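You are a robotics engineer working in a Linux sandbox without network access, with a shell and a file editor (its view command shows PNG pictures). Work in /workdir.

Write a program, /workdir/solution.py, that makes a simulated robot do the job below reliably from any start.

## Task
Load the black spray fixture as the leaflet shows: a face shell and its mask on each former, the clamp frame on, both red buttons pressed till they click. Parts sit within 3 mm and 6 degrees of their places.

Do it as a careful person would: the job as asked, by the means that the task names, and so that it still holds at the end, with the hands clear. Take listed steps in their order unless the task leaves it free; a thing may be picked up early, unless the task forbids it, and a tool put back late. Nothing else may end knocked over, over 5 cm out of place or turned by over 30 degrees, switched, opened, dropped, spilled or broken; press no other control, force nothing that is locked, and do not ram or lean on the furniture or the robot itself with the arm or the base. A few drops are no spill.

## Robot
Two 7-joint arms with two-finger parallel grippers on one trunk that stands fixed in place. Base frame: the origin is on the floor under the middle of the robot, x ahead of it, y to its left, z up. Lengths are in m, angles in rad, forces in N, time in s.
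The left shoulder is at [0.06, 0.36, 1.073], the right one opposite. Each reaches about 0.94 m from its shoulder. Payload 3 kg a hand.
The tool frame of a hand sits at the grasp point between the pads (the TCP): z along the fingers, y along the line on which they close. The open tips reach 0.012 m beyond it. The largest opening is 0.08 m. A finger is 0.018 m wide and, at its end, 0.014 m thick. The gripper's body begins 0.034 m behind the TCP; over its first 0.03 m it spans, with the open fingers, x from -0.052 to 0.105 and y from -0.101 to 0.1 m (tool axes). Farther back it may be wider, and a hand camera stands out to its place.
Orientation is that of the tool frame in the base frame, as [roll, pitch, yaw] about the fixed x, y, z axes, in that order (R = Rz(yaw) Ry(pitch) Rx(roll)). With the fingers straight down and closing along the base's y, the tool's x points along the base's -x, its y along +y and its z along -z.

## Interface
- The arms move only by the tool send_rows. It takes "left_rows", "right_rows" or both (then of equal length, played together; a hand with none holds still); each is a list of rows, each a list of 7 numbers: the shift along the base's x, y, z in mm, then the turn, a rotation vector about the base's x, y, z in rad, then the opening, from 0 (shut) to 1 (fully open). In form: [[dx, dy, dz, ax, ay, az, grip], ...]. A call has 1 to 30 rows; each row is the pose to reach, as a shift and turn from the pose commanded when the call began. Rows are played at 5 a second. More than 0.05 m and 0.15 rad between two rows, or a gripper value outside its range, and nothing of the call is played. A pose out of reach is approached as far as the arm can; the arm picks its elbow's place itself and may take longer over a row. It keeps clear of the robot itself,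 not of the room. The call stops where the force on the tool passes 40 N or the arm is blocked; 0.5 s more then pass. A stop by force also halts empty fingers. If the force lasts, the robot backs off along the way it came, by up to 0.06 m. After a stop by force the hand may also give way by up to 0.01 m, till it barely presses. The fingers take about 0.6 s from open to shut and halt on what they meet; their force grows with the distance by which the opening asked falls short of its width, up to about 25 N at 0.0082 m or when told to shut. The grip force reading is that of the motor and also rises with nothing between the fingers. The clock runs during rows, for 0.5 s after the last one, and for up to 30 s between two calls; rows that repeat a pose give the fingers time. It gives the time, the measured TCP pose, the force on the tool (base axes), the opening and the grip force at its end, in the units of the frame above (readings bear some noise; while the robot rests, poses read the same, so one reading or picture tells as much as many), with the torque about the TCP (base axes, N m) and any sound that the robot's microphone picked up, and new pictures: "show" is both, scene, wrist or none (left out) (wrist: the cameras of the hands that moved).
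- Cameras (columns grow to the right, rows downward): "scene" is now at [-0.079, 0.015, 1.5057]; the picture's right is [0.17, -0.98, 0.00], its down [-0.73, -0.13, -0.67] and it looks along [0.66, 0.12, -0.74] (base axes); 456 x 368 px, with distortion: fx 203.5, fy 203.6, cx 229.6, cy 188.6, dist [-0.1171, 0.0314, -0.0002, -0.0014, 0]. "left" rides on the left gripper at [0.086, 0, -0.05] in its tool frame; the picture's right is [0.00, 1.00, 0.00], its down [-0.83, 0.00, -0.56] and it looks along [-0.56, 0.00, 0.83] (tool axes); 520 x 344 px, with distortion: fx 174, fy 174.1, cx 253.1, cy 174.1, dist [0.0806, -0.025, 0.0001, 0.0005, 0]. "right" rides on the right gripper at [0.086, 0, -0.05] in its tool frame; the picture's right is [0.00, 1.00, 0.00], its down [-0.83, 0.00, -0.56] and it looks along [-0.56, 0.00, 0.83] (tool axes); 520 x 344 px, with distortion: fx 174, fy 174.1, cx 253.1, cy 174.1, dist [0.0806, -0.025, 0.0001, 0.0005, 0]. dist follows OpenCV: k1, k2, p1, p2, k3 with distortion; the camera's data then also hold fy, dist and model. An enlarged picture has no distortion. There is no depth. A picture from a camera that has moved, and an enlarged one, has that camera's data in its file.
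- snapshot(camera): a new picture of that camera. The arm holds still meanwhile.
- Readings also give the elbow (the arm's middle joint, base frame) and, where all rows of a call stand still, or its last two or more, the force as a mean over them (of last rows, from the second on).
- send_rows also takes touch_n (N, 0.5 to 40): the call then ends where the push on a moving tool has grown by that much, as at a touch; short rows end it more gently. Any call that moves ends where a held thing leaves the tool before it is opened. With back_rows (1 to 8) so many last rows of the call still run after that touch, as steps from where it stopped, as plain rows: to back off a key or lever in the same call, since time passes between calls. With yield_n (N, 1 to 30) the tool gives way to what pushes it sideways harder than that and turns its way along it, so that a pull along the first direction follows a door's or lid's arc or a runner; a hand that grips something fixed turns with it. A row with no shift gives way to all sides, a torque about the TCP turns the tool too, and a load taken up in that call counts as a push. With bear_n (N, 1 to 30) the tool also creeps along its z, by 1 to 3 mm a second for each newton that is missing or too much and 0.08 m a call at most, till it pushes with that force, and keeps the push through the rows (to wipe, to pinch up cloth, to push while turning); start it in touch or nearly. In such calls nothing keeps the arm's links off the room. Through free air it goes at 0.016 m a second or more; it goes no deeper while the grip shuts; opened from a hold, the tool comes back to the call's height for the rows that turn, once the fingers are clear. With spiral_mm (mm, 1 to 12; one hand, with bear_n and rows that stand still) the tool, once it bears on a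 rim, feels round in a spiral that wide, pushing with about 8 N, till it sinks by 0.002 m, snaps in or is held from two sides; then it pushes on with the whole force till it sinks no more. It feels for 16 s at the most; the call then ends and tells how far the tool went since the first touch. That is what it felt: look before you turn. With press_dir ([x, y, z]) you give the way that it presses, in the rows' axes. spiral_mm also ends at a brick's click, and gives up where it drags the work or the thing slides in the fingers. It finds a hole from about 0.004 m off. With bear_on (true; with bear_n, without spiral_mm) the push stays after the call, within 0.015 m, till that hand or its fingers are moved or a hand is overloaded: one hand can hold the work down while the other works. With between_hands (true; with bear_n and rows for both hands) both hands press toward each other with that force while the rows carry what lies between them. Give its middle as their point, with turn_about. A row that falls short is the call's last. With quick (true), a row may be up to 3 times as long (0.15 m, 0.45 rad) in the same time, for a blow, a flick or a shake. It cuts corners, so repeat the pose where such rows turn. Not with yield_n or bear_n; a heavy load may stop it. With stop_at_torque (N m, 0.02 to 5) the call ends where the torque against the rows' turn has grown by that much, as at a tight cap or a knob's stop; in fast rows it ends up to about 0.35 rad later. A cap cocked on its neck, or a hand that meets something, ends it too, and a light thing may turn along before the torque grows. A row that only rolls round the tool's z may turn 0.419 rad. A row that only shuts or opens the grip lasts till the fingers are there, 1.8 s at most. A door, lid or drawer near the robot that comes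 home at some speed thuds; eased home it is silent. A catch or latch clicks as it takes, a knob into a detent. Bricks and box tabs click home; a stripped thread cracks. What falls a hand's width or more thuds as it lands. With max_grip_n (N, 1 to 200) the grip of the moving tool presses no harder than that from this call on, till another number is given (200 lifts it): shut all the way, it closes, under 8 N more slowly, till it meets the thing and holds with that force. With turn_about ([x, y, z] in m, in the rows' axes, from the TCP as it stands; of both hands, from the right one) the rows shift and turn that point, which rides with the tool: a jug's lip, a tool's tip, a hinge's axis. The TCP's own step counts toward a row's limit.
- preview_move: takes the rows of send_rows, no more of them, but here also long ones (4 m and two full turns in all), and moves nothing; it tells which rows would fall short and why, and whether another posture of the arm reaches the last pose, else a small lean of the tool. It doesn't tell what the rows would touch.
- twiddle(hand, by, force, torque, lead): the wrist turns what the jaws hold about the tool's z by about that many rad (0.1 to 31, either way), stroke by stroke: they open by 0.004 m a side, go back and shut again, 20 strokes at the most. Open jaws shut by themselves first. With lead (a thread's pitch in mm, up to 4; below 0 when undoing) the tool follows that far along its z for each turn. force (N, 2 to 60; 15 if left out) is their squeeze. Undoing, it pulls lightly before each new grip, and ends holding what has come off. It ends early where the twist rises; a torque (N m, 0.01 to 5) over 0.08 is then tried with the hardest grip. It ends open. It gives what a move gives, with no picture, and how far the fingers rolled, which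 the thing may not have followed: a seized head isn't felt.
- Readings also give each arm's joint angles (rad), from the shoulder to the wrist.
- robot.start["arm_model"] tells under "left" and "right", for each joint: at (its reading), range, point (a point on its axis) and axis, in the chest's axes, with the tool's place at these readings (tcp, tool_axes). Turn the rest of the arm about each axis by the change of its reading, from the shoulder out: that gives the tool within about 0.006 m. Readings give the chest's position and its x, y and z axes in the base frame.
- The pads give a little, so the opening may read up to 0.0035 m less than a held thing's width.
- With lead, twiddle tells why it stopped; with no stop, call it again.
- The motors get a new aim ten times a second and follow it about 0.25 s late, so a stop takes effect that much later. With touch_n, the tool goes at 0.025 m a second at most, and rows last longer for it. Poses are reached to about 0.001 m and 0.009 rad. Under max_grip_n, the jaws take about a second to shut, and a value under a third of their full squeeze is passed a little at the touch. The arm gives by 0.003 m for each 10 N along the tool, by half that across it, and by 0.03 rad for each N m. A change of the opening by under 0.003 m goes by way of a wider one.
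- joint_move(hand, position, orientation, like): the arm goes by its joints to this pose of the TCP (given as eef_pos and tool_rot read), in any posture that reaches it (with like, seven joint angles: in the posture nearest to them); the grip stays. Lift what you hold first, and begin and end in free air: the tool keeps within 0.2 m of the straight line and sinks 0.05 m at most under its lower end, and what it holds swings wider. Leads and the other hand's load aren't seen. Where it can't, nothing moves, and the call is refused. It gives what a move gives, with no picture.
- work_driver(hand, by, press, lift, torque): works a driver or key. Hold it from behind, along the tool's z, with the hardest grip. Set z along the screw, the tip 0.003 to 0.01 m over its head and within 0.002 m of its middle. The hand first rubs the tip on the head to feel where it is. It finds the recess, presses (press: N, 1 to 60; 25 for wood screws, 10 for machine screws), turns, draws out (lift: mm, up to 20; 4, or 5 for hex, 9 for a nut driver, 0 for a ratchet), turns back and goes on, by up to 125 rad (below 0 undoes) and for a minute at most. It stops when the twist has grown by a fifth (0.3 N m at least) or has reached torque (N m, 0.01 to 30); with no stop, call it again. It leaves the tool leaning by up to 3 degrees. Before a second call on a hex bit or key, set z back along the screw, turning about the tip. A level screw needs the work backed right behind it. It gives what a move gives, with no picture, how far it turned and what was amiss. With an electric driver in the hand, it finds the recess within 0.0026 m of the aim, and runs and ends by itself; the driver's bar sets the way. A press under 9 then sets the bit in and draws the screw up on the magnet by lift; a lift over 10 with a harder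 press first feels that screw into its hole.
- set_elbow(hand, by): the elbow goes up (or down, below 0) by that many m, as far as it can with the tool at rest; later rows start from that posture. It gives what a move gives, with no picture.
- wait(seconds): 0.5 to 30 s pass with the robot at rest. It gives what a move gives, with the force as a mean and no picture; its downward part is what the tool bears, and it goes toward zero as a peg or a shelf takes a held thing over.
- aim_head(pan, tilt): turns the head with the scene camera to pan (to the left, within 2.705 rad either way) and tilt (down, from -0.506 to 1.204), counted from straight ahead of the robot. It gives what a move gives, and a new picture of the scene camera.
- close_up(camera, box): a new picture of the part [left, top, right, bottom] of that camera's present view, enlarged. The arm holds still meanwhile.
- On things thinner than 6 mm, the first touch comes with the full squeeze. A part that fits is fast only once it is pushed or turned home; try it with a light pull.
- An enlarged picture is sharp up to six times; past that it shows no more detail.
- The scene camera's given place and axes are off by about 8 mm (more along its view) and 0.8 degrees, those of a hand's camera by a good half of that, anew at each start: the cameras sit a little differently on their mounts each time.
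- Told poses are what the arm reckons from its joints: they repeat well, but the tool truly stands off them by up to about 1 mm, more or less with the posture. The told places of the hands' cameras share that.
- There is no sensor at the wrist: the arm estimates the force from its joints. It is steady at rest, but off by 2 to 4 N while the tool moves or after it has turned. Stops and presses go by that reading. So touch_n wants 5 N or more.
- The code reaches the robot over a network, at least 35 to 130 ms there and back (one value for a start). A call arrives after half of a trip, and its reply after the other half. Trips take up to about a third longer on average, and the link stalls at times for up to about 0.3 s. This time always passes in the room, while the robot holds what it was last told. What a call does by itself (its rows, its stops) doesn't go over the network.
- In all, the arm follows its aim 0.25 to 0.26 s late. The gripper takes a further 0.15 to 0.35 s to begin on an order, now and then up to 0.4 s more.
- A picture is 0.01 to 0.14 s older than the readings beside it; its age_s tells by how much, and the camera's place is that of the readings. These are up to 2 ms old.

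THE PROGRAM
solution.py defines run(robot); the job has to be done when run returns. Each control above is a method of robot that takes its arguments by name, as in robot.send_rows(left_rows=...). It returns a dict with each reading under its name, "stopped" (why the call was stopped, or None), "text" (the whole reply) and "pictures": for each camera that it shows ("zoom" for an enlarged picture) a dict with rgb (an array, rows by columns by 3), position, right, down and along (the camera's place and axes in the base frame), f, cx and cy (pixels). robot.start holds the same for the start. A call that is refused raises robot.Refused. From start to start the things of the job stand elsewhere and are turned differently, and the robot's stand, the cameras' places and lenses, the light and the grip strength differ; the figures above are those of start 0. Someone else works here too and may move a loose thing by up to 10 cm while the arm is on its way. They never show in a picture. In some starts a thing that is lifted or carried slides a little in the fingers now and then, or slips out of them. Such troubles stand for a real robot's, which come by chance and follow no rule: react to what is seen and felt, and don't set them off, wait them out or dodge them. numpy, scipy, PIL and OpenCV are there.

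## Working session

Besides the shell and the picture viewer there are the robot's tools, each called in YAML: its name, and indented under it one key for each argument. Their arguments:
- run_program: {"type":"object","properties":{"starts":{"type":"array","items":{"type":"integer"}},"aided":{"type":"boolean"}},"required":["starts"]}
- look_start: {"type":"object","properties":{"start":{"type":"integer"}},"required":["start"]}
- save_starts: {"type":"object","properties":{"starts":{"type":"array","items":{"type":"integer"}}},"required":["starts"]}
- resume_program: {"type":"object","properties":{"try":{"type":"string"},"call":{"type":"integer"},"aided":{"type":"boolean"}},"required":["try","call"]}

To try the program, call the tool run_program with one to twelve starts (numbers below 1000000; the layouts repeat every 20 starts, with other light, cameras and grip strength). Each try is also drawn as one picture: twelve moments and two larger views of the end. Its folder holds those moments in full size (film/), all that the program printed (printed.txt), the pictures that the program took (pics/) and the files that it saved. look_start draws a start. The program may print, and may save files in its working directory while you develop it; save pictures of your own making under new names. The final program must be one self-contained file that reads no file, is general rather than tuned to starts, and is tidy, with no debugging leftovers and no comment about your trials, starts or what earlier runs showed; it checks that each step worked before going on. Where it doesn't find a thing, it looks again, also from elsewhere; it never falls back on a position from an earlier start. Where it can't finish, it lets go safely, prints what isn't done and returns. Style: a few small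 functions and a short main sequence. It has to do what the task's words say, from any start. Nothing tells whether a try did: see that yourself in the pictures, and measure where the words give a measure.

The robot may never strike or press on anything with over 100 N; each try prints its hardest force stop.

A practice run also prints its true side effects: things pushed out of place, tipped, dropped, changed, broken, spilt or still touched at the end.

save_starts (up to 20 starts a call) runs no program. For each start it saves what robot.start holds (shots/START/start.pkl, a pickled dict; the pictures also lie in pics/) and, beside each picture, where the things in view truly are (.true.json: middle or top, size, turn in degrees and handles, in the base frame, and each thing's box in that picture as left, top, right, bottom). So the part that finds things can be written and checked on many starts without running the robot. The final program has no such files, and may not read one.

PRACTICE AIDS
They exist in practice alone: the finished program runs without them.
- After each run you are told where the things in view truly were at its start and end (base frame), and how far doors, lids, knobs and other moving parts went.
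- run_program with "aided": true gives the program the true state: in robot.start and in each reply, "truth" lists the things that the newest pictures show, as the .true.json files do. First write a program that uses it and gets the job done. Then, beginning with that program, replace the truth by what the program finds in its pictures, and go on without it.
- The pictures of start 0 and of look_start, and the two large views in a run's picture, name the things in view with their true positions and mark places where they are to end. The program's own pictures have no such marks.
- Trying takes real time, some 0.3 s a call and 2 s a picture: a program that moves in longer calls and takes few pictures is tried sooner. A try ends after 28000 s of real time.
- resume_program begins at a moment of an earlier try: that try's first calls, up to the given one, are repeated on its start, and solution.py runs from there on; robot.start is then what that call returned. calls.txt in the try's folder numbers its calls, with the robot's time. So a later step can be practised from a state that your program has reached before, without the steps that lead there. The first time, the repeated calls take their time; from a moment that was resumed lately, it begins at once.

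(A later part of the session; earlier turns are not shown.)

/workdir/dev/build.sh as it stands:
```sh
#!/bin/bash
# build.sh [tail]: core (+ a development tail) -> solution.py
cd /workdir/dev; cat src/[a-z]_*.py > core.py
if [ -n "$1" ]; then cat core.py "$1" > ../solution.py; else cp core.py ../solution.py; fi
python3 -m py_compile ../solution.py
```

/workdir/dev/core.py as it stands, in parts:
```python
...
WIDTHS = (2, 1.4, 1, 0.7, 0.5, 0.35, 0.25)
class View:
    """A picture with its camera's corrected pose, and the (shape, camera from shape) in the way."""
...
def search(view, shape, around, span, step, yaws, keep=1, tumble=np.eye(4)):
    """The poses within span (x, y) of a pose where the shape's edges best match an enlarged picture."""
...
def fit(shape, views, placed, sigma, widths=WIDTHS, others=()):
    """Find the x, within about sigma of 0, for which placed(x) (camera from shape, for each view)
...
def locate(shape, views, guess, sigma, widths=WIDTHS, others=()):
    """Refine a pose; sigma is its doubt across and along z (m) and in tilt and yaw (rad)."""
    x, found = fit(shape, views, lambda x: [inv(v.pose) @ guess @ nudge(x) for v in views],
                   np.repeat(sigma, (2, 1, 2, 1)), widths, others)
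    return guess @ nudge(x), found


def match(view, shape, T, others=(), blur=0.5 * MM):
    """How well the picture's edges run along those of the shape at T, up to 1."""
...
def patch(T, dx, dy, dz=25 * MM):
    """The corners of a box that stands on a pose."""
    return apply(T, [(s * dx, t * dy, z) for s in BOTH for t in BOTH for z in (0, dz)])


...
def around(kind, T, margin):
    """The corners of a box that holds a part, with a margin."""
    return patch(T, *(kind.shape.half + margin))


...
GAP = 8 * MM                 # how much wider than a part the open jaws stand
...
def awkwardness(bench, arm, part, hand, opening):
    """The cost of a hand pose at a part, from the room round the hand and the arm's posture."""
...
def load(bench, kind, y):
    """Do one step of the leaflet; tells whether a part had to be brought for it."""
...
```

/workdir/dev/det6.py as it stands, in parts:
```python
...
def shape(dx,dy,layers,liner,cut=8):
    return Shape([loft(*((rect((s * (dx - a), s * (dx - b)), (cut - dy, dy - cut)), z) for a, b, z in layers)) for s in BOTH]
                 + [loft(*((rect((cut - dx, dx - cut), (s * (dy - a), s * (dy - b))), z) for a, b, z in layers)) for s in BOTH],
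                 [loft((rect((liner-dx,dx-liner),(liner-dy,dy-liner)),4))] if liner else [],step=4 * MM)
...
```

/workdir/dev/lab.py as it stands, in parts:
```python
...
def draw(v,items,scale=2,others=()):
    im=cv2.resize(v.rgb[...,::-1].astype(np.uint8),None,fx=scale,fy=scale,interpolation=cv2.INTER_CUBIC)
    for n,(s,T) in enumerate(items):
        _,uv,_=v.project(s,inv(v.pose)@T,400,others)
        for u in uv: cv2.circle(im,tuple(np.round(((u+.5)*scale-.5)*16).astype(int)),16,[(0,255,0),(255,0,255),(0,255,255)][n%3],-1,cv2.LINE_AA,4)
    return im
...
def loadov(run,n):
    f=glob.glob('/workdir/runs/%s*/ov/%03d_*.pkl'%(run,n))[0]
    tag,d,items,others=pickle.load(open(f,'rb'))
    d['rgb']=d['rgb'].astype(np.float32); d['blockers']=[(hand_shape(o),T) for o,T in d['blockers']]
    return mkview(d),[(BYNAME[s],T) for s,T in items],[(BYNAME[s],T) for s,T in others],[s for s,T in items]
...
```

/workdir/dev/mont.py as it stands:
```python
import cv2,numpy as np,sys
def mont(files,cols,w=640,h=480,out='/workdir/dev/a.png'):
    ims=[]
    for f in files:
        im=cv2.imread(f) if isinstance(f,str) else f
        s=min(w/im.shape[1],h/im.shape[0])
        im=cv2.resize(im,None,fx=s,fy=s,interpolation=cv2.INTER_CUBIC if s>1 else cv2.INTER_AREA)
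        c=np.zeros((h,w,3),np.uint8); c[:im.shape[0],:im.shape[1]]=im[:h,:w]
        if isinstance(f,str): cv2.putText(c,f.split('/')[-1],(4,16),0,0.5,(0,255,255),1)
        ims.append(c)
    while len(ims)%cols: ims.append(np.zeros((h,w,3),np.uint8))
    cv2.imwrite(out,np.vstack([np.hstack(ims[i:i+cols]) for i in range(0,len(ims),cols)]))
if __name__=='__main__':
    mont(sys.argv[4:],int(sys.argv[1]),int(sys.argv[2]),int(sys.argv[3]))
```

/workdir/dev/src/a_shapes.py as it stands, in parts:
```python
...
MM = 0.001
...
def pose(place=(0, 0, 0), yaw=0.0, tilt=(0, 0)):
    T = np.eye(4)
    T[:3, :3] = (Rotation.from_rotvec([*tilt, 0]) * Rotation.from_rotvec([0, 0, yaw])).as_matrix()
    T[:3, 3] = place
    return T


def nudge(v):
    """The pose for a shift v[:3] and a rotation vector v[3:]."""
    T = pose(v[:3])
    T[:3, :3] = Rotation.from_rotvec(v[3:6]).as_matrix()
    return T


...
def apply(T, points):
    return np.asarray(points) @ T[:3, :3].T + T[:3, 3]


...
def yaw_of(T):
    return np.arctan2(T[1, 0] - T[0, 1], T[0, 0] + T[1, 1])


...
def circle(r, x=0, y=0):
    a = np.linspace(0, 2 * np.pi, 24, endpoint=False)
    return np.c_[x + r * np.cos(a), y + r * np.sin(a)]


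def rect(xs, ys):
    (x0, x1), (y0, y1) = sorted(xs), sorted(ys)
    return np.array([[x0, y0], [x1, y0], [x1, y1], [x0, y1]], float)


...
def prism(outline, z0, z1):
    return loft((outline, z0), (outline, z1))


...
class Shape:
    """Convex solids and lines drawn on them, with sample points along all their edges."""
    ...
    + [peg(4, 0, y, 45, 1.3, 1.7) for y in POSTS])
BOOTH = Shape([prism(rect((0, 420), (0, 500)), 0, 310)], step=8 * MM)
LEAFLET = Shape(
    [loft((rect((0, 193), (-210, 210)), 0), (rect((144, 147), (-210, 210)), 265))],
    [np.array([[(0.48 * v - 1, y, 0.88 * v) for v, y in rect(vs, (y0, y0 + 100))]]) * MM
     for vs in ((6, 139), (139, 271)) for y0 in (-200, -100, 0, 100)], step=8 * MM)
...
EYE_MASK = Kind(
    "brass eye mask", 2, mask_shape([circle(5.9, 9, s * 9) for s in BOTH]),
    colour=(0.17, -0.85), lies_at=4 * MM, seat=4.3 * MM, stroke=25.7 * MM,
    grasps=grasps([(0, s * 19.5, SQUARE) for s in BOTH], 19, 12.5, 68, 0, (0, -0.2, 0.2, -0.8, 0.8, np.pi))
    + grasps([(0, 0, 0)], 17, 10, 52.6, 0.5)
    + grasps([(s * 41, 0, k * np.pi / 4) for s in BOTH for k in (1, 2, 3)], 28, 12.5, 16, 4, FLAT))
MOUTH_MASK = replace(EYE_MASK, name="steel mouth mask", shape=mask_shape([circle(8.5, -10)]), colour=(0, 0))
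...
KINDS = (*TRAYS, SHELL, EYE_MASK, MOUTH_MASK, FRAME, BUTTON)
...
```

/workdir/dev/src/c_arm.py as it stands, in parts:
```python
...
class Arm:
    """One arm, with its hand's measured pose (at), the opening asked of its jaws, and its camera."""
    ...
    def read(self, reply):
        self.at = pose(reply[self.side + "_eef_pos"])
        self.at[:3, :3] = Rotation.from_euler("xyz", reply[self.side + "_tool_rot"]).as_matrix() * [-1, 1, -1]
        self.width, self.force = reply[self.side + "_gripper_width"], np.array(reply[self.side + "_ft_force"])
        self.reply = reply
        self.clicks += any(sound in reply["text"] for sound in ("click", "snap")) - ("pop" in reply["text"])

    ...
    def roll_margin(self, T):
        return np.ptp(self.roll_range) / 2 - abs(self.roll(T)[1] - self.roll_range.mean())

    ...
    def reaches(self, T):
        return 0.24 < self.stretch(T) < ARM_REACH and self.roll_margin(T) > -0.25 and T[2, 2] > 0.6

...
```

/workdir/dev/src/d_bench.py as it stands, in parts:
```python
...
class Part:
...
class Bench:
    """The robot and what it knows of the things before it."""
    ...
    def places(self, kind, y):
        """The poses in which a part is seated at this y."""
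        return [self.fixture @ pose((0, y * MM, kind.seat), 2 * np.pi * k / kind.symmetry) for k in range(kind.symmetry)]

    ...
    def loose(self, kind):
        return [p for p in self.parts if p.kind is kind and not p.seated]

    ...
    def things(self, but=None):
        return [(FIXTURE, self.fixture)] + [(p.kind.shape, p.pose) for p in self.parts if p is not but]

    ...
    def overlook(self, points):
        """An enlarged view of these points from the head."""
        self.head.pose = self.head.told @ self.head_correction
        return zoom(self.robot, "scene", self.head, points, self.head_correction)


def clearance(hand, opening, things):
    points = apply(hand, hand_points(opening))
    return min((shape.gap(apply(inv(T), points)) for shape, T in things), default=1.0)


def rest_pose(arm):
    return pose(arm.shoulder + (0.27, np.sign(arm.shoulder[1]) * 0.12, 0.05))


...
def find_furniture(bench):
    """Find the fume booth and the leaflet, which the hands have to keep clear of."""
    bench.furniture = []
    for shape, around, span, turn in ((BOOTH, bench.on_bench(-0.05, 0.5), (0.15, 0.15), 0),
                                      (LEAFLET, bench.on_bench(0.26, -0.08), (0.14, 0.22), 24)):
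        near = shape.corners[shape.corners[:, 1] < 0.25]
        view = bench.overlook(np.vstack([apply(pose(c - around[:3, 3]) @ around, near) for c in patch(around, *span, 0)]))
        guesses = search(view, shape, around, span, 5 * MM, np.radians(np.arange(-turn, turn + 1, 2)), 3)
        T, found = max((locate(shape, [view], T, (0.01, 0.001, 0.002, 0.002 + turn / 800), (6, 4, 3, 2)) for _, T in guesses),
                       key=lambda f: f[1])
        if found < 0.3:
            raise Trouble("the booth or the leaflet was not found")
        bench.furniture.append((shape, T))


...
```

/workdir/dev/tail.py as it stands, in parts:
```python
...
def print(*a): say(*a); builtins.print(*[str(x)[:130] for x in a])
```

```bash
cd /workdir/runs; grep -h INSPECT 025_*/log.txt | cut -c1-200; echo; sed -n '/LOAD 6 /,$p' 025_start9/log.txt | grep -v "spot tray\|spot red\|spot clamp" | cut -c1-260 | sed 's/(the readings are.*measured one//' | head -32; echo; sed -n '/LOAD 9 /,$p' 025_start4/log.txt | grep -v "spot tray\|spot red\|spot clamp" | cut -c1-220 | head -36
```

```text
 237 INSPECT [30] face  0.94 face  0.94 face  0.94 face  0.95
 476 INSPECT [47] brass 0.83 brass 0.79 steel 0.77 steel 0.77
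 552 INSPECT [58] brass 0.76 brass 0.73 steel 0.65 steel 0.61 clamp 0.81
 688 INSPECT [67] brass 0.76 brass 0.73 steel 0.67 steel 0.61 clamp 0.85 red b 0.80 red b 0.86
 242 INSPECT [30] face  0.93 face  0.91 face  0.94 face  0.94
 537 INSPECT [52] brass 0.78 brass 0.79 steel 0.80 steel 0.77
 612 INSPECT [61] brass 0.76 brass 0.77 steel 0.72 steel 0.71 clamp 0.79
 752 INSPECT [70] brass 0.75 brass 0.76 steel 0.71 steel 0.71 clamp 0.81 red b 0.81 red b 0.86
 347 INSPECT [49] face  0.92 face  0.95 face  0.93 face  0.94
 250 INSPECT [30] face  0.91 face  0.92 face  0.91 face  0.94

 309 LOAD 6 brass eye mask 34 clock 222.7
 314    move left STOP stopped in row 12 (left hand): the force on the tool passed its limit at 50 N  miss [46.7 -13.1 -16.3|0.3 1.3 2.0] F [-2.3 -6.3 -1. ] w76.4 
 314 Trouble: the left arm was stopped (stopped in row 12 (left hand): the force on the tool passed its limit at 50 N )
 314 LETGO clock 226.4 ['(0.6846 0.4471 0.9321 y-96 t1.3)', '(0.3310 -0.4807 1.1235 y-0 t0.1)']
 329 [37] spot steel mouth mask (0.6931 0.3880 0.7544 y-4 t0.1) d[0.4 -0.3 -0.0|-0.0 -0.0 0.0] m0.78
 330 [38] spot steel mouth mask (0.5842 0.4841 0.7544 y-9 t0.1) d[0.4 -0.3 -0.0|-0.0 -0.1 -0.0] m0.75
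 339 HUNT brass eye mask head
 382   tiles [42, 43, 44, 45, 46, 47]
 414 [48, 49]   place (0.7015 0.4701 0.7543 y-8 t0.8) 0.78@1/-8 0.78@1/-8 0.78@1/-8 0.35@2/172 0.32@177/50 0.27@167/118 0.23@82/-5 0.21@29/161
 414   hunted ['(0.7015 0.4701 0.7543 y-8 t0.8)']
 414 LOAD 7 brass eye mask 34 clock 274.8
 422    move left STOP stopped in row 15 (left hand): the force on the tool passed its limit at 40 N  miss [46.2 -7.5 -0.1|0.2 1.1 15.3] F [-1.9 -4.6  1.3] w75.9 
 422 Trouble: the left arm was stopped (stopped in row 15 (left hand): the force on the tool passed its limit at 40 N )
 422 LETGO clock 281.7 ['(0.6904 0.4460 0.9485 y-83 t0.4)', '(0.3310 -0.4807 1.1235 y-0 t0.1)']
 438 [52] spot steel mouth mask (0.6931 0.3880 0.7544 y-4 t0.1) d[-0.0 -0.0 -0.0|-0.0 -0.0 0.0] m0.78
 440 [53] spot steel mouth mask (0.5843 0.4841 0.7544 y-9 t0.1) d[0.0 0.0 -0.0|-0.0 -0.1 -0.0] m0.75
 450 HUNT brass eye mask head
 495   tiles [57, 58, 59, 60, 61, 62]
 538 [63, 64]   place (0.7015 0.4701 0.7547 y-8 t0.7) 0.78@1/-8 0.78@1/-8 0.43@15/-8 0.35@2/172 0.29@173/38 0.22@101/-133 0.22@152/-25 0.21@32/157
 538   hunted ['(0.7015 0.4701 0.7547 y-8 t0.7)']
 538 LOAD 8 brass eye mask 34 clock 329.2
 546    move left STOP stopped in row 15 (left hand): the force on the tool passed its limit at 41 N  miss [44.1 -6.4 -0.7|0.8 2.5 14.9] F [-1.2 -6.4  1.9] w75.9 
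 546 Trouble: the left arm was stopped (stopped in row 15 (left hand): the force on the tool passed its limit at 41 N )
 546 LETGO clock 336.4 ['(0.6919 0.4478 0.9483 y-83 t1.9)', '(0.3310 -0.4807 1.1235 y-0 t0.1)']
 564 [67] spot steel mouth mask (0.6931 0.3880 0.7544 y-4 t0.1) d[0.0 0.0 -0.0|-0.1 -0.0 -0.0] m0.79
 565 [68] spot steel mouth mask (0.5842 0.4841 0.7544 y-9 t0.1) d[-0.0 -0.0 -0.0|-0.0 -0.1 -0.0] m0.75
 576 HUNT brass eye mask head
 633   tiles [72, 73, 74, 75, 76, 77]
 672 [78, 79]   place (0.7014 0.4702 0.7546 y-8 t0.7) 0.79@1/-8 0.79@1/-8 0.38@1/171 0.27@25/-8 0.26@171/32 0.25@151/-14 0.21@30/160 0.20@146/151
 672   hunted ['(0.7014 0.4702 0.7546 y-8 t0.7)']
 672 LOAD 9 brass eye mask 34 clock 384.2
 681    move left STOP stopped in row 15 (left hand): the force on the tool passed its limit at 56 N  miss [44.0 -6.8 -2.2|0.9 3.7 14.2] F [ 0.1 -3.9 -1.9] w75.9 

 656 LOAD 9 steel mouth mask -34 clock 399.7
 663 [75] spot steel mouth mask (0.7491 0.3939 0.7542 y6 t0.1) d[-0.2 0.2 -0.0|-0.1 -0.1 0.1] m0.84
 668 [76] spot steel mouth mask (0.7491 0.3938 0.7541 y6 t0.1) d[-0.1 -0.1 -0.1|-0.1 0.0 0.1] m0.79
 669 grip steel mouth mask left grasp [-41.0 0.0 28.0|0.0 0.0 45.0] at (0.7491 0.3938 0.7541 y6 t0.1)
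 675   width 15.0 clock 413.1
 693 [77]   meas shift [0.2 -0.4 0.1|-0.1 0.2 0.0] part-goal [0.0 -0.5 33.4|0.1 0.0 -0.0] m 0.70/0.70
 695   before lower [0.5 0.6 28.3|0.1 0.0 -0.0]
 704   lower True [0.1 -0.4 -0.6|0.1 0.0 0.1] F [ 0.4  0.3 -0.1]
 712 [78] spot steel mouth mask (0.5902 0.0655 0.7665 y-0 t0.1) d[0.4 0.3 -0.0|-0.1 -0.0 -0.2] m0.73
 712 LOAD 10 steel mouth mask -102 clock 428.6
 712 RELAY
 724 Trouble: no hand can take the steel mouth mask
 724 LETGO clock 435.1 ['(0.3299 0.4800 1.1237 y0 t0.0)', '(0.3303 -0.4803 1.1235 y-0 t0.2)']
 729 [81] spot steel mouth mask (0.5979 0.5148 0.7542 y4 t0.1) d[-0.0 -0.0 -0.0|-0.0 -0.1 0.1] m0.70
 733 LOAD 11 steel mouth mask -102 clock 435.1
 733 RELAY
 736 Trouble: no hand can take the steel mouth mask
 736 LETGO clock 435.1 ['(0.3299 0.4800 1.1237 y0 t0.0)', '(0.3303 -0.4803 1.1235 y-0 t0.2)']
 740 [87] spot steel mouth mask (0.5979 0.5148 0.7542 y4 t0.1) d[0.0 0.0 -0.0|-0.0 -0.1 0.0] m0.71
 746 LOAD 12 steel mouth mask -102 clock 435.1
 746 RELAY
 748 Trouble: no hand can take the steel mouth mask
 748 LETGO clock 435.1 ['(0.3299 0.4800 1.1237 y0 t0.0)', '(0.3303 -0.4803 1.1235 y-0 t0.2)']
 753 [93] spot steel mouth mask (0.5979 0.5148 0.7542 y4 t0.1) d[-0.0 -0.0 -0.0|-0.0 -0.1 -0.0] m0.70
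 757 LOAD 13 steel mouth mask -102 clock 435.1
 757 RELAY
 759 Trouble: no hand can take the steel mouth mask
 759 LETGO clock 435.1 ['(0.3299 0.4800 1.1237 y0 t0.0)', '(0.3303 -0.4803 1.1235 y-0 t0.2)']
 764 [99] spot steel mouth mask (0.5979 0.5148 0.7542 y4 t0.1) d[-0.0 0.0 -0.0|-0.0 -0.1 -0.0] m0.70
 769 LOAD 14 steel mouth mask -102 clock 435.1
 769 RELAY
 771 Trouble: no hand can take the steel mouth mask
 771 LETGO clock 435.1 ['(0.3299 0.4800 1.1237 y0 t0.0)', '(0.3303 -0.4803 1.1235 y-0 t0.2)']
 776 [105] spot steel mouth mask (0.5979 0.5148 0.7542 y4 t0.1) d[0.0 -0.0 -0.0|-0.0 -0.1 0.0] m0.70
 780 LOAD 15 steel mouth mask -102 clock 435.1
 780 RELAY
```

View /workdir/runs/025_start9/film.png

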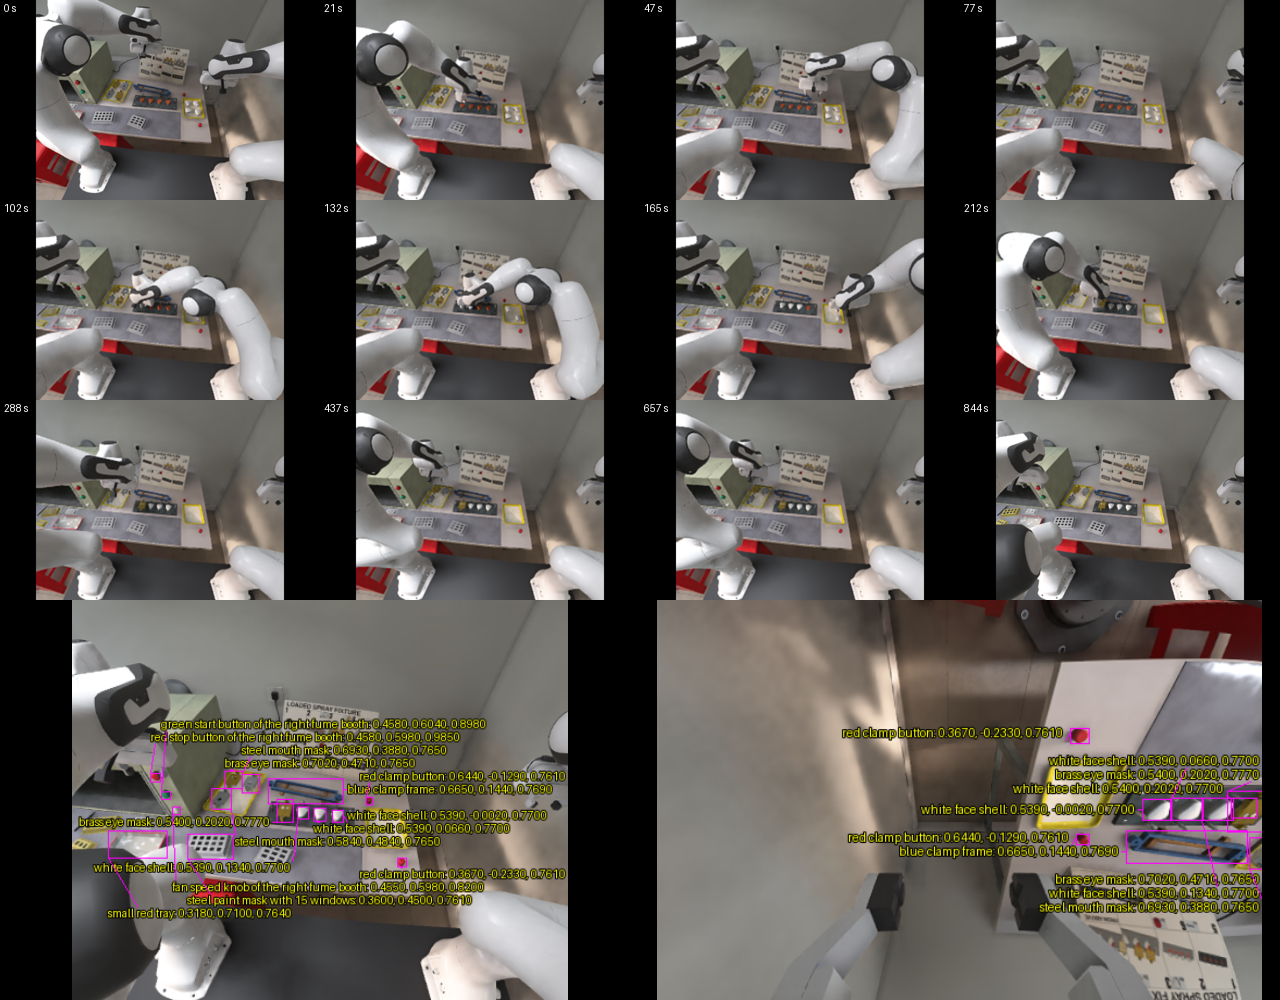

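```bash
cd /workdir/dev; cat > st.py <<'E'
from lab import *
def state(path):
    d=pickle.load(open(path,'rb')); b=Bench.__new__(Bench); b.arms=[]; b.hold=b.wanted=None
    for i,side in enumerate(('left','right')):
        a=Arm.__new__(Arm); a.side=side; a.shoulder,a.roll_range=d['sh'][i]; a.at=rest_pose(a); b.arms.append(a)
    b.fixture=d['F']; b.furniture=list(zip((BOOTH,LEAFLET),d['furn'])); b.parts=[Part(KINDS[k],T,s) for k,T,s in d['parts']]
    return b
def six(D): return '[%s|%s]'%(' '.join('%.1f'%v for v in D[:3,3]/MM),' '.join('%.0f'%v for v in np.degrees(Rotation.from_matrix(D[:3,:3]).as_rotvec())))
def table(b,part,goal,lean=1,arms=(0,)):
    for a in (b.arms[i] for i in arms):
        for g in part.kind.grasps:
            if g.lean<=lean:
                H=part.pose@g.pose; o=g.width+GAP
                print(a.side,six(g.pose),'yaw %.0f flaw %.1f'%(np.degrees(yaw_of(H)),g.flaw),'reach',a.reaches(H),'margin %.2f'%a.roll_margin(H),'things %.1f furn %.1f'%(clearance(H,o,b.things(but=part))/MM,clearance(H,o,b.furniture)/MM),'awk %.1f + %.1f'%(awkwardness(b,a,part,H,o),awkwardness(b,a,part,goal@g.pose,o)))
E
cat > x.py <<'E'
from st import *
b=state('/workdir/runs/025_start9/state_7.pkl'); print(b.furniture[0][1][:3,3],np.degrees(yaw_of(b.furniture[0][1])),b.fixture[:3,3])
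p=b.loose(EYE_MASK)[0]; table(b,p,b.places(EYE_MASK,34)[0],0)
b=state('/workdir/runs/025_start4/state_11.pkl'); print(b.furniture[0][1][:3,3],b.fixture[:3,3])
p=b.loose(MOUTH_MASK)[0]; table(b,p,b.places(MOUTH_MASK,-102)[0],1)
for f in sorted(glob.glob('/workdir/runs/0[12][56]*/state_1.pkl')):
    d=pickle.load(open(f,'rb')); print(f[14:25],d['furn'][0][:3,3]-d['F'][:3,3],d['furn'][0][:3,3])
E
python3 x.py; sed -n '/LOAD 7 /,/LOAD 9 /p' ../runs/025_start4/log.txt | grep -v "spot tray\|spot red\|spot clamp" | cut -c1-220
```

```text
[0.472 0.648 0.75 ] 0.019123822938681423 [0.54  0.099 0.762]
left [0.0 19.5 19.0|0 0 90] yaw 82 flaw 0.0 reach True margin 0.85 things 10.4 furn 102.4 awk 0.2 + 0.5
left [0.0 19.5 19.0|-0 -0 -90] yaw -98 flaw 0.0 reach True margin 1.73 things 10.4 furn 48.9 awk 0.3 + 0.2
left [0.0 -19.5 19.0|0 0 90] yaw 82 flaw 0.0 reach True margin 0.79 things 12.1 furn 105.0 awk 0.2 + 0.7
left [0.0 -19.5 19.0|-0 -0 -90] yaw -98 flaw 0.0 reach True margin 1.79 things 12.1 furn 87.5 awk 0.3 + 0.2
left [0.0 0.0 17.0|0 0 0] yaw -8 flaw 0.5 reach True margin 2.39 things 2.5 furn 69.2 awk 1.2 + inf
left [0.0 0.0 17.0|0 0 180] yaw 172 flaw 0.5 reach True margin 0.19 things 2.5 furn 69.2 awk 1.7 + inf
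left [41.0 0.0 28.0|0 0 45] yaw 37 flaw 4.0 reach True margin 1.59 things 5.4 furn 66.6 awk 0.1 + 0.6
left [41.0 0.0 28.0|-0 -0 -135] yaw -143 flaw 4.0 reach True margin 1.00 things 5.4 furn 66.6 awk 0.4 + 0.9
left [41.0 0.0 28.0|0 0 90] yaw 82 flaw 4.0 reach True margin 0.80 things 5.1 furn 105.4 awk 0.2 + 1.1
left [41.0 0.0 28.0|-0 -0 -90] yaw -98 flaw 4.0 reach True margin 1.78 things 5.1 furn 73.9 awk 0.3 + 0.8
left [41.0 0.0 28.0|0 0 135] yaw 127 flaw 4.0 reach True margin 0.02 things 4.9 furn 68.7 awk 0.8 + 1.1
left [41.0 0.0 28.0|0 0 -45] yaw -53 flaw 4.0 reach True margin 2.57 things 4.9 furn 86.8 awk 0.1 + 0.6
left [-41.0 0.0 28.0|0 0 45] yaw 37 flaw 4.0 reach True margin 1.63 things 11.1 furn 68.1 awk 0.1 + 0.3
left [-41.0 0.0 28.0|-0 -0 -135] yaw -143 flaw 4.0 reach True margin 0.96 things 11.1 furn 68.1 awk 0.4 + 0.5
left [-41.0 0.0 28.0|0 0 90] yaw 82 flaw 4.0 reach True margin 0.84 things 1.7 furn 115.7 awk 2.0 + 1.2
left [-41.0 0.0 28.0|-0 -0 -90] yaw -98 flaw 4.0 reach True margin 1.74 things 1.7 furn 62.2 awk 2.0 + 0.8
left [-41.0 0.0 28.0|0 0 135] yaw 127 flaw 4.0 reach True margin 0.06 things 6.0 furn 82.5 awk 0.7 + 0.6
left [-41.0 0.0 28.0|0 0 -45] yaw -53 flaw 4.0 reach True margin 2.53 things 6.0 furn 75.1 awk 0.1 + 0.3
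[0.522 0.557 0.75 ] [0.59  0.099 0.762]
left [0.0 19.5 19.0|0 0 90] yaw 94 flaw 0.0 reach True margin 0.75 things -1.6 furn -30.9 awk inf + 0.9
left [-0.0 18.2 18.9|9 -9 90] yaw 94 flaw 1.0 reach True margin 0.75 things -1.5 furn -19.8 awk inf + 2.7
left [0.0 20.8 18.9|-9 9 90] yaw 94 flaw 1.0 reach True margin 0.75 things -1.7 furn -74.3 awk inf + 0.9
left [-0.0 14.8 17.0|36 -36 85] yaw 94 flaw 4.0 reach True margin 0.74 things -1.3 furn 8.5 awk inf + inf
left [0.0 24.2 17.0|-36 36 85] yaw 94 flaw 4.0 reach True margin 0.76 things -1.0 furn -117.2 awk inf + inf
left [0.0 19.5 19.0|-0 -0 -90] yaw -86 flaw 0.0 reach True margin 1.83 things -1.6 furn -83.5 awk inf + 0.2
left [0.0 20.8 18.9|-9 -9 -90] yaw -86 flaw 1.0 reach True margin 1.83 things -1.7 furn -78.7 awk inf + 0.2
left [-0.0 18.2 18.9|9 9 -90] yaw -86 flaw 1.0 reach True margin 1.83 things -1.5 furn -75.4 awk inf + 0.3
left [0.0 24.2 17.0|-36 -36 -85] yaw -86 flaw 4.0 reach True margin 1.82 things -1.0 furn -117.2 awk inf + inf
left [-0.0 14.8 17.0|36 36 -85] yaw -86 flaw 4.0 reach True margin 1.84 things -1.3 furn -24.2 awk inf + inf
left [0.0 -19.5 19.0|0 0 90] yaw 94 flaw 0.0 reach True margin 0.68 things -1.8 furn 8.0 awk inf + 1.0
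left [-0.0 -20.8 18.9|9 -9 90] yaw 94 flaw 1.0 reach True margin 0.68 things -1.8 furn 19.1 awk inf + 1.0
left [0.0 -18.2 18.9|-9 9 90] yaw 94 flaw 1.0 reach True margin 0.69 things -1.7 furn -42.5 awk inf + 1.0
left [-0.0 -24.2 17.0|36 -36 85] yaw 94 flaw 4.0 reach True margin 0.68 things -1.7 furn 47.4 awk inf + inf
left [0.0 -14.8 17.0|-36 36 85] yaw 94 flaw 4.0 reach True margin 0.69 things -1.9 furn -117.2 awk inf + inf
left [0.0 -19.5 19.0|-0 -0 -90] yaw -86 flaw 0.0 reach True margin 1.90 things -1.8 furn -46.8 awk inf + 0.2
left [0.0 -18.2 18.9|-9 -9 -90] yaw -86 flaw 1.0 reach True margin 1.90 things -1.7 furn -60.6 awk inf + 0.3
left [-0.0 -20.8 18.9|9 9 -90] yaw -86 flaw 1.0 reach True margin 1.90 things -1.8 furn -36.5 awk inf + 0.2
left [0.0 -14.8 17.0|-36 -36 -85] yaw -86 flaw 4.0 reach True margin 1.89 things -1.9 furn -117.2 awk inf + inf
left [-0.0 -24.2 17.0|36 36 -85] yaw -86 flaw 4.0 reach True margin 1.91 things -1.7 furn 14.7 awk inf + 0.8
left [0.0 0.0 17.0|0 0 0] yaw 4 flaw 0.5 reach True margin 2.29 things 6.1 furn -63.4 awk inf + inf
left [-5.0 0.0 14.9|0 -46 0] yaw 4 flaw 4.5 reach True margin 2.29 things 5.9 furn -54.1 awk inf + inf
left [5.0 0.0 14.9|0 46 0] yaw 4 flaw 4.5 reach True margin 2.29 things -1.3 furn -69.2 awk inf + inf
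left [0.0 0.0 17.0|0 0 180] yaw -176 flaw 0.5 reach True margin 0.29 things 6.1 furn -63.4 awk inf + inf
left [5.0 -0.0 14.9|70 -0 166] yaw -176 flaw 4.5 reach True margin 0.30 things 2.2 furn -69.2 awk inf + inf
left [-5.0 0.0 14.9|-70 0 166] yaw -176 flaw 4.5 reach True margin 0.29 things 5.9 furn -54.1 awk inf + inf
left [41.0 0.0 28.0|0 0 45] yaw 49 flaw 4.0 reach True margin 1.49 things 5.6 furn -52.9 awk inf + 0.6
left [41.0 0.0 28.0|-0 -0 -135] yaw -131 flaw 4.0 reach True margin 1.09 things 5.6 furn -52.9 awk inf + 0.9
left [41.0 0.0 28.0|0 0 90] yaw 94 flaw 4.0 reach True margin 0.70 things 5.6 furn -14.3 awk inf + 1.4
left [41.0 0.0 28.0|-0 -0 -90] yaw -86 flaw 4.0 reach True margin 1.88 things 5.6 furn -69.1 awk inf + 0.8
left [41.0 0.0 28.0|0 0 135] yaw 139 flaw 4.0 reach True margin -0.08 things 5.6 furn -59.9 awk inf + 0.9
left [41.0 0.0 28.0|0 0 -45] yaw -41 flaw 4.0 reach True margin 2.66 things 5.6 furn -59.9 awk inf + 0.6
left [-41.0 0.0 28.0|0 0 45] yaw 49 flaw 4.0 reach True margin 1.52 things 5.7 furn -15.1 awk inf + 0.3
left [-41.0 0.0 28.0|-0 -0 -135] yaw -131 flaw 4.0 reach True margin 1.06 things 5.7 furn -46.8 awk inf + 0.5
left [-41.0 0.0 28.0|0 0 90] yaw 94 flaw 4.0 reach True margin 0.73 things 5.8 furn -8.6 awk inf + 1.5
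left [-41.0 0.0 28.0|-0 -0 -90] yaw -86 flaw 4.0 reach True margin 1.85 things 5.8 furn -45.1 awk inf + 0.8
left [-41.0 0.0 28.0|0 0 135] yaw 139 flaw 4.0 reach True margin -0.05 things 5.7 furn -54.2 awk inf + 0.5
left [-41.0 0.0 28.0|0 0 -45] yaw -41 flaw 4.0 reach True margin 2.63 things 5.7 furn -54.2 awk inf + 0.3
015_start0/ [-0.07   0.458 -0.012] [0.521 0.557 0.749]
015_start2/ [-0.068  0.458 -0.012] [0.472 0.557 0.75 ]
015_start4/ [-0.069  0.457 -0.012] [0.52  0.556 0.75 ]
015_start6/ [-0.06   0.453 -0.012] [0.53  0.553 0.75 ]
015_start8/ [-0.062  0.455 -0.012] [0.528 0.555 0.751]
015_start9/ [-0.05   0.457 -0.012] [0.49  0.556 0.751]
016_start0/ [-0.071  0.456 -0.012] [0.52  0.555 0.749]
016_start1/ [-0.06   0.452 -0.012] [0.53  0.552 0.75 ]
016_start10 [-0.059  0.452 -0.012] [0.532 0.503 0.751]
016_start11 [-0.051  0.455 -0.012] [0.49  0.555 0.75 ]
016_start12 [-0.069  0.457 -0.012] [0.521 0.557 0.75 ]
016_start13 [-0.071  0.454 -0.012] [0.419 0.553 0.75 ]
016_start2/ [-0.062  0.457 -0.012] [0.478 0.557 0.75 ]
016_start3/ [-0.157  0.455 -0.012] [0.433 0.556 0.749]
016_start5/ [-0.072  0.458 -0.012] [0.519 0.559 0.75 ]
016_start6/ [-0.06   0.451 -0.012] [0.529 0.552 0.75 ]
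016_start7/ [-0.069  0.457 -0.012] [0.52  0.557 0.75 ]
016_start8/ [-0.07   0.456 -0.012] [0.519 0.556 0.751]
025_start12 [-0.07   0.457 -0.012] [0.52  0.557 0.75 ]
025_start2/ [-0.068  0.458 -0.012] [0.471 0.557 0.75 ]
025_start4/ [-0.068  0.457 -0.012] [0.522 0.557 0.75 ]
025_start9/ [-0.068  0.549 -0.012] [0.472 0.648 0.75 ]
 401 LOAD 7 brass eye mask 34 clock 283.7
 414 [54] spot brass eye mask (0.7327 0.4803 0.7541 y-3 t0.1) d[0.7 -1.1 -0.1|-0.1 -0.0 -0.3] m0.86
 419 [55] spot brass eye mask (0.7325 0.4804 0.7540 y-3 t0.1) d[-0.2 0.1 -0.3|-0.1 0.0 -0.0] m0.73
 419 grip brass eye mask left grasp [0.0 -19.5 19.0|0.0 0.0 90.0] at (0.7325 0.4804 0.7540 y-3 t0.1)
 426   width 67.5 clock 300.9
 443 [56]   meas shift [-0.2 0.2 0.7|-0.0 3.0 0.3] part-goal [-0.1 -1.0 32.5|-2.9 -0.2 0.3] m 0.81/0.77
 448   before lower [0.3 0.5 28.5|0.1 0.1 -0.1]
 459   lower True [0.2 0.1 0.0|-0.1 0.2 0.1] F [0.1 1.  3.9]
 465 [57] spot brass eye mask (0.5905 0.1332 0.7662 y-0 t0.1) d[0.7 -0.1 -0.3|-0.1 -0.1 -0.1] m0.88
 465 LOAD 8 steel mouth mask -34 clock 319.2
 476 [58] spot steel mouth mask (0.7472 0.3926 0.7543 y2 t0.1) d[-0.7 0.3 0.1|0.0 -0.1 -0.3] m0.78
 479 [59] spot steel mouth mask (0.7474 0.3925 0.7542 y2 t0.2) d[0.2 -0.0 0.0|0.1 -0.2 -0.0] m0.73
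 480 grip steel mouth mask left grasp [-41.0 0.0 28.0|0.0 0.0 -45.0] at (0.7474 0.3925 0.7542 y2 t0.2)
 486   width 15.0 clock 334.2
 504 [60]   meas shift [-1.2 -0.7 1.4|-0.1 1.2 1.5] part-goal [-2.1 2.0 33.4|0.6 0.9 1.3] m 0.33/0.72
 504 Trouble: the steel mouth mask is not in the hand as it was gripped
 504 LETGO clock 341.6 ['(0.5485 0.0657 0.8275 y-45 t0.1)', '(0.3303 -0.4803 1.1235 y-0 t0.2)']
 531    move left STOP stopped in row 10 (left hand): touch miss [0.3 -0.4 7.5|0.2 0.0 0.2] F [ 1.1 -1.  -0.4] w14.7 
 548 [63] spot steel mouth mask (0.5979 0.5148 0.7542 y4 t0.1) d[-0.1 0.5 -0.0|-0.0 -0.1 -0.1] m0.71
 557 HUNT steel mouth mask head
 610   tiles [67, 68, 69, 70, 71, 72]
 656 [73, 74]   place (0.7493 0.3937 0.7537 y6 t0.6) 0.82@1/6 0.82@0/6 0.38@167/158 0.36@163/2 0.33@18/6 0.31@17/5 0.28@172/-47 0.27@146/-113
 656   hunted ['(0.7493 0.3937 0.7537 y6 t0.6)']
 656 LOAD 9 steel mouth mask -34 clock 399.7
```

```bash
cd /workdir/dev; cat > bo.py <<'E'
from lab import *
def booth_views():
    for f in sorted(glob.glob('/workdir/runs/0[12][5-9]_*/state_1.pkl')):
        R=f[:-12]; d=pickle.load(open(f,'rb')); js=sorted(glob.glob(R+'/pics/*_zoom.json'))
        if len(js)<14 or int(js[0][-13:-10])>20: continue
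        out=[]
        for j in js[12:14]:
            p=json.load(open(j)); p['rgb']=cv2.imread(j[:-4]+'png')[...,::-1]; out.append(View(p,d['hc']))
        yield R[14:],d,out
if __name__=='__main__':
    ims=[]
    for n,d,(v,w) in booth_views():
        if n in('025_start9','016_start3','025_start4','016_start10'): ims.append(draw(v,[(BOOTH,d['furn'][0])]))
    v,it,o,_=loadov('025_start4',60); ims+= [draw(v,it,2,o),draw(v,[])]
    mont(ims,3,560,440)
E
python3 bo.py
```

```text
(no output)
```

View /workdir/dev/a.png

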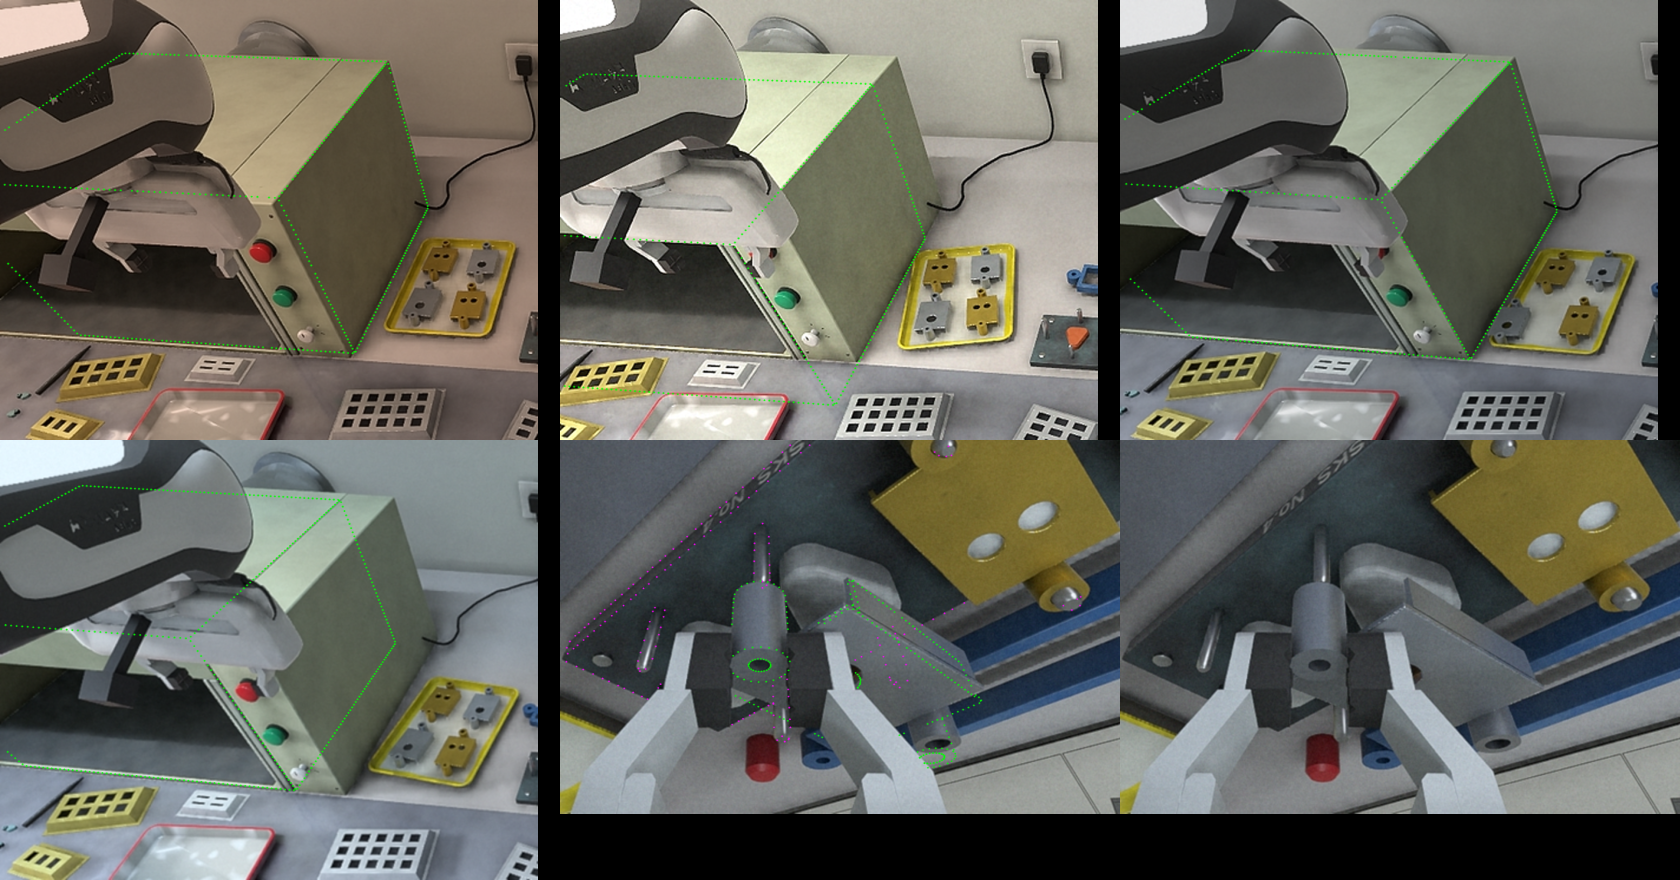

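```bash
cd /workdir/dev; python3 - <<'E'
p='src/a_shapes.py'; s=open(p).read()
s=s.replace('''BOOTH = Shape([prism(rect((0, 420), (0, 500)), 0, 310)], step=8 * MM)
''','''BOOTH = Shape(       # the fume booth's near side, with its controls
    [prism(rect((0, 428), (0, 90)), 0, 310)],
    [np.array([[(x, *point) for point in circle(r, y, z)]]) * MM
     for x, r, y, z in ((-16, 15, 43, 235), (-16, 15, 49, 148), (-16, 10, 43, 70))], step=6 * MM)
''')
open(p,'w').write(s)
p='src/d_bench.py'; s=open(p).read()
s=s.replace('''        near = shape.corners[shape.corners[:, 1] < 0.25]
        view = bench.overlook(np.vstack([apply(pose(c - around[:3, 3]) @ around, near) for c in patch(around, *span, 0)]))
''','''        view = bench.overlook(np.vstack([apply(around, shape.corners + c) for c in patch(np.eye(4), *span, 0)]))
''')
open(p,'w').write(s)
E
./build.sh; cat > x.py <<'E'
from bo import *
ims=[]
for n,d,(v,w) in booth_views():
    A=d['F']@pose((-0.05,0.5,-0.012))
    g=search(v,BOOTH,A,(0.15,0.15),5*MM,[0],4)
    f=[locate(BOOTH,[v],T,(0.01,0.001,0.002,0.002),(6,4,3,2)) for _,T in g]
    print(n,' | '.join('%.2f %.2f %.2f (%.0f %.0f)'%(s,fo,match(v,BOOTH,T,blur=2*MM),*(T-d['F'])[:2,3]/MM) for (s,_),(T,fo) in zip(g,f)))
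    if n in('025_start9','016_start3','025_start4','016_start10'): ims.append(draw(v,[(BOOTH,max(f,key=lambda x:x[1])[0])]))
v,it,o,_=loadov('025_start4',60); sh,P=it[0]; G=pose((-0.041,0,0.028),-np.pi/4); H=P@G
for play,w in (((3*MM,1.5*MM,2*MM,0.006,0.05,0.02),WIDTHS),((5*MM,1.5*MM,4*MM,0.02,0.15,0.1),(6,5,4,3,*WIDTHS))):
    x,_=fit(sh,[v],lambda x:[inv(v.pose)@H@nudge(x)@inv(G)],play,w); T=H@nudge(x)@inv(G); print(x[:3]/MM,np.degrees(x[3:]),match(v,sh,T)); ims.append(draw(v,[(sh,T)]))
mont(ims,3,560,440)
E
python3 x.py
```

```text
015_start0 0.64 0.65 0.57 (-69 458) | 0.39 0.46 0.34 (5 459) | 0.39 0.58 0.37 (-170 458) | 0.36 0.53 0.31 (-124 457)
015_start2 0.65 0.67 0.60 (-69 457) | 0.38 0.54 0.34 (-16 457) | 0.35 0.50 0.35 (10 457) | 0.34 0.53 0.28 (-144 457)
015_start4 0.59 0.67 0.57 (-69 457) | 0.41 0.57 0.32 (-125 456) | 0.38 0.58 0.32 (-170 457) | 0.36 0.51 0.35 (-3 457)
015_start6 0.62 0.67 0.58 (-71 455) | 0.40 0.61 0.35 (-172 454) | 0.38 0.58 0.35 (-126 454) | 0.26 0.49 0.22 (-14 538)
015_start8 0.62 0.65 0.58 (-68 456) | 0.40 0.61 0.34 (-171 456) | 0.40 0.50 0.38 (-1 456) | 0.38 0.48 0.35 (29 456)
015_start9 0.62 0.65 0.60 (-68 459) | 0.36 0.46 0.34 (19 459) | 0.33 0.52 0.29 (-149 458) | 0.26 0.43 0.24 (20 551)
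016_start0 0.64 0.65 0.57 (-70 456) | 0.38 0.59 0.38 (-171 456) | 0.36 0.44 0.33 (31 457) | 0.24 0.39 0.15 (-53 540)
016_start1 0.58 0.67 0.54 (-75 453) | 0.38 0.54 0.31 (-128 453) | 0.38 0.59 0.34 (-173 454) | 0.34 0.47 0.34 (26 454)
016_start10 0.74 0.71 0.66 (-71 454) | 0.38 0.60 0.32 (-177 454) | 0.37 0.53 0.35 (-0 454) | 0.35 0.46 0.33 (35 454)
016_start11 0.66 0.68 0.56 (-70 456) | 0.41 0.53 0.38 (9 455) | 0.35 0.58 0.32 (-151 455) | 0.31 0.47 0.32 (58 455)
016_start12 0.56 0.68 0.57 (-69 457) | 0.42 0.51 0.38 (0 457) | 0.41 0.61 0.35 (-169 457) | 0.36 0.57 0.33 (-120 456)
016_start13 0.64 0.68 0.55 (-71 454) | 0.38 0.55 0.34 (10 452) | 0.34 0.59 0.28 (-141 454) | 0.33 0.49 0.27 (71 453)
016_start2 0.63 0.68 0.61 (-68 458) | 0.35 0.45 0.30 (59 458) | 0.34 0.48 0.35 (22 457) | 0.25 0.44 0.23 (18 547)
016_start3 0.57 0.71 0.55 (-71 455) | 0.41 0.57 0.35 (-13 454) | 0.38 0.51 0.35 (31 454) | 0.32 0.59 0.31 (-158 454)
016_start5 0.56 0.67 0.56 (-72 458) | 0.37 0.61 0.33 (-171 458) | 0.37 0.52 0.34 (0 459) | 0.24 0.49 0.19 (-75 547)
016_start6 0.60 0.67 0.56 (-72 453) | 0.41 0.52 0.38 (-1 452) | 0.39 0.61 0.35 (-173 452) | 0.39 0.57 0.35 (-127 452)
016_start7 0.62 0.66 0.58 (-68 458) | 0.41 0.53 0.39 (-14 457) | 0.41 0.61 0.37 (-170 457) | 0.37 0.50 0.35 (30 457)
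016_start8 0.61 0.67 0.59 (-69 456) | 0.42 0.51 0.39 (-1 456) | 0.39 0.59 0.33 (-171 456) | 0.36 0.47 0.34 (29 456)
025_start12 0.58 0.67 0.57 (-69 457) | 0.40 0.51 0.37 (-2 457) | 0.39 0.62 0.36 (-170 457) | 0.39 0.58 0.35 (-124 456)
025_start2 0.65 0.68 0.60 (-69 457) | 0.36 0.51 0.36 (9 457) | 0.35 0.56 0.32 (-153 457) | 0.32 0.44 0.29 (59 457)
025_start4 0.60 0.66 0.56 (-69 457) | 0.39 0.59 0.34 (-169 457) | 0.39 0.55 0.32 (-123 457) | 0.32 0.43 0.28 (37 458)
025_start9 0.60 0.65 0.58 (-68 459) | 0.36 0.48 0.34 (7 458) | 0.34 0.51 0.28 (-154 459) | 0.27 0.42 0.24 (19 550)
[ 1.115 -0.005 -0.434] [-0.152  2.966  2.631] 0.7432023813977423
[ 2.42  -0.128 -1.332] [-0.244  2.308  3.408] 0.7718284203959642
```

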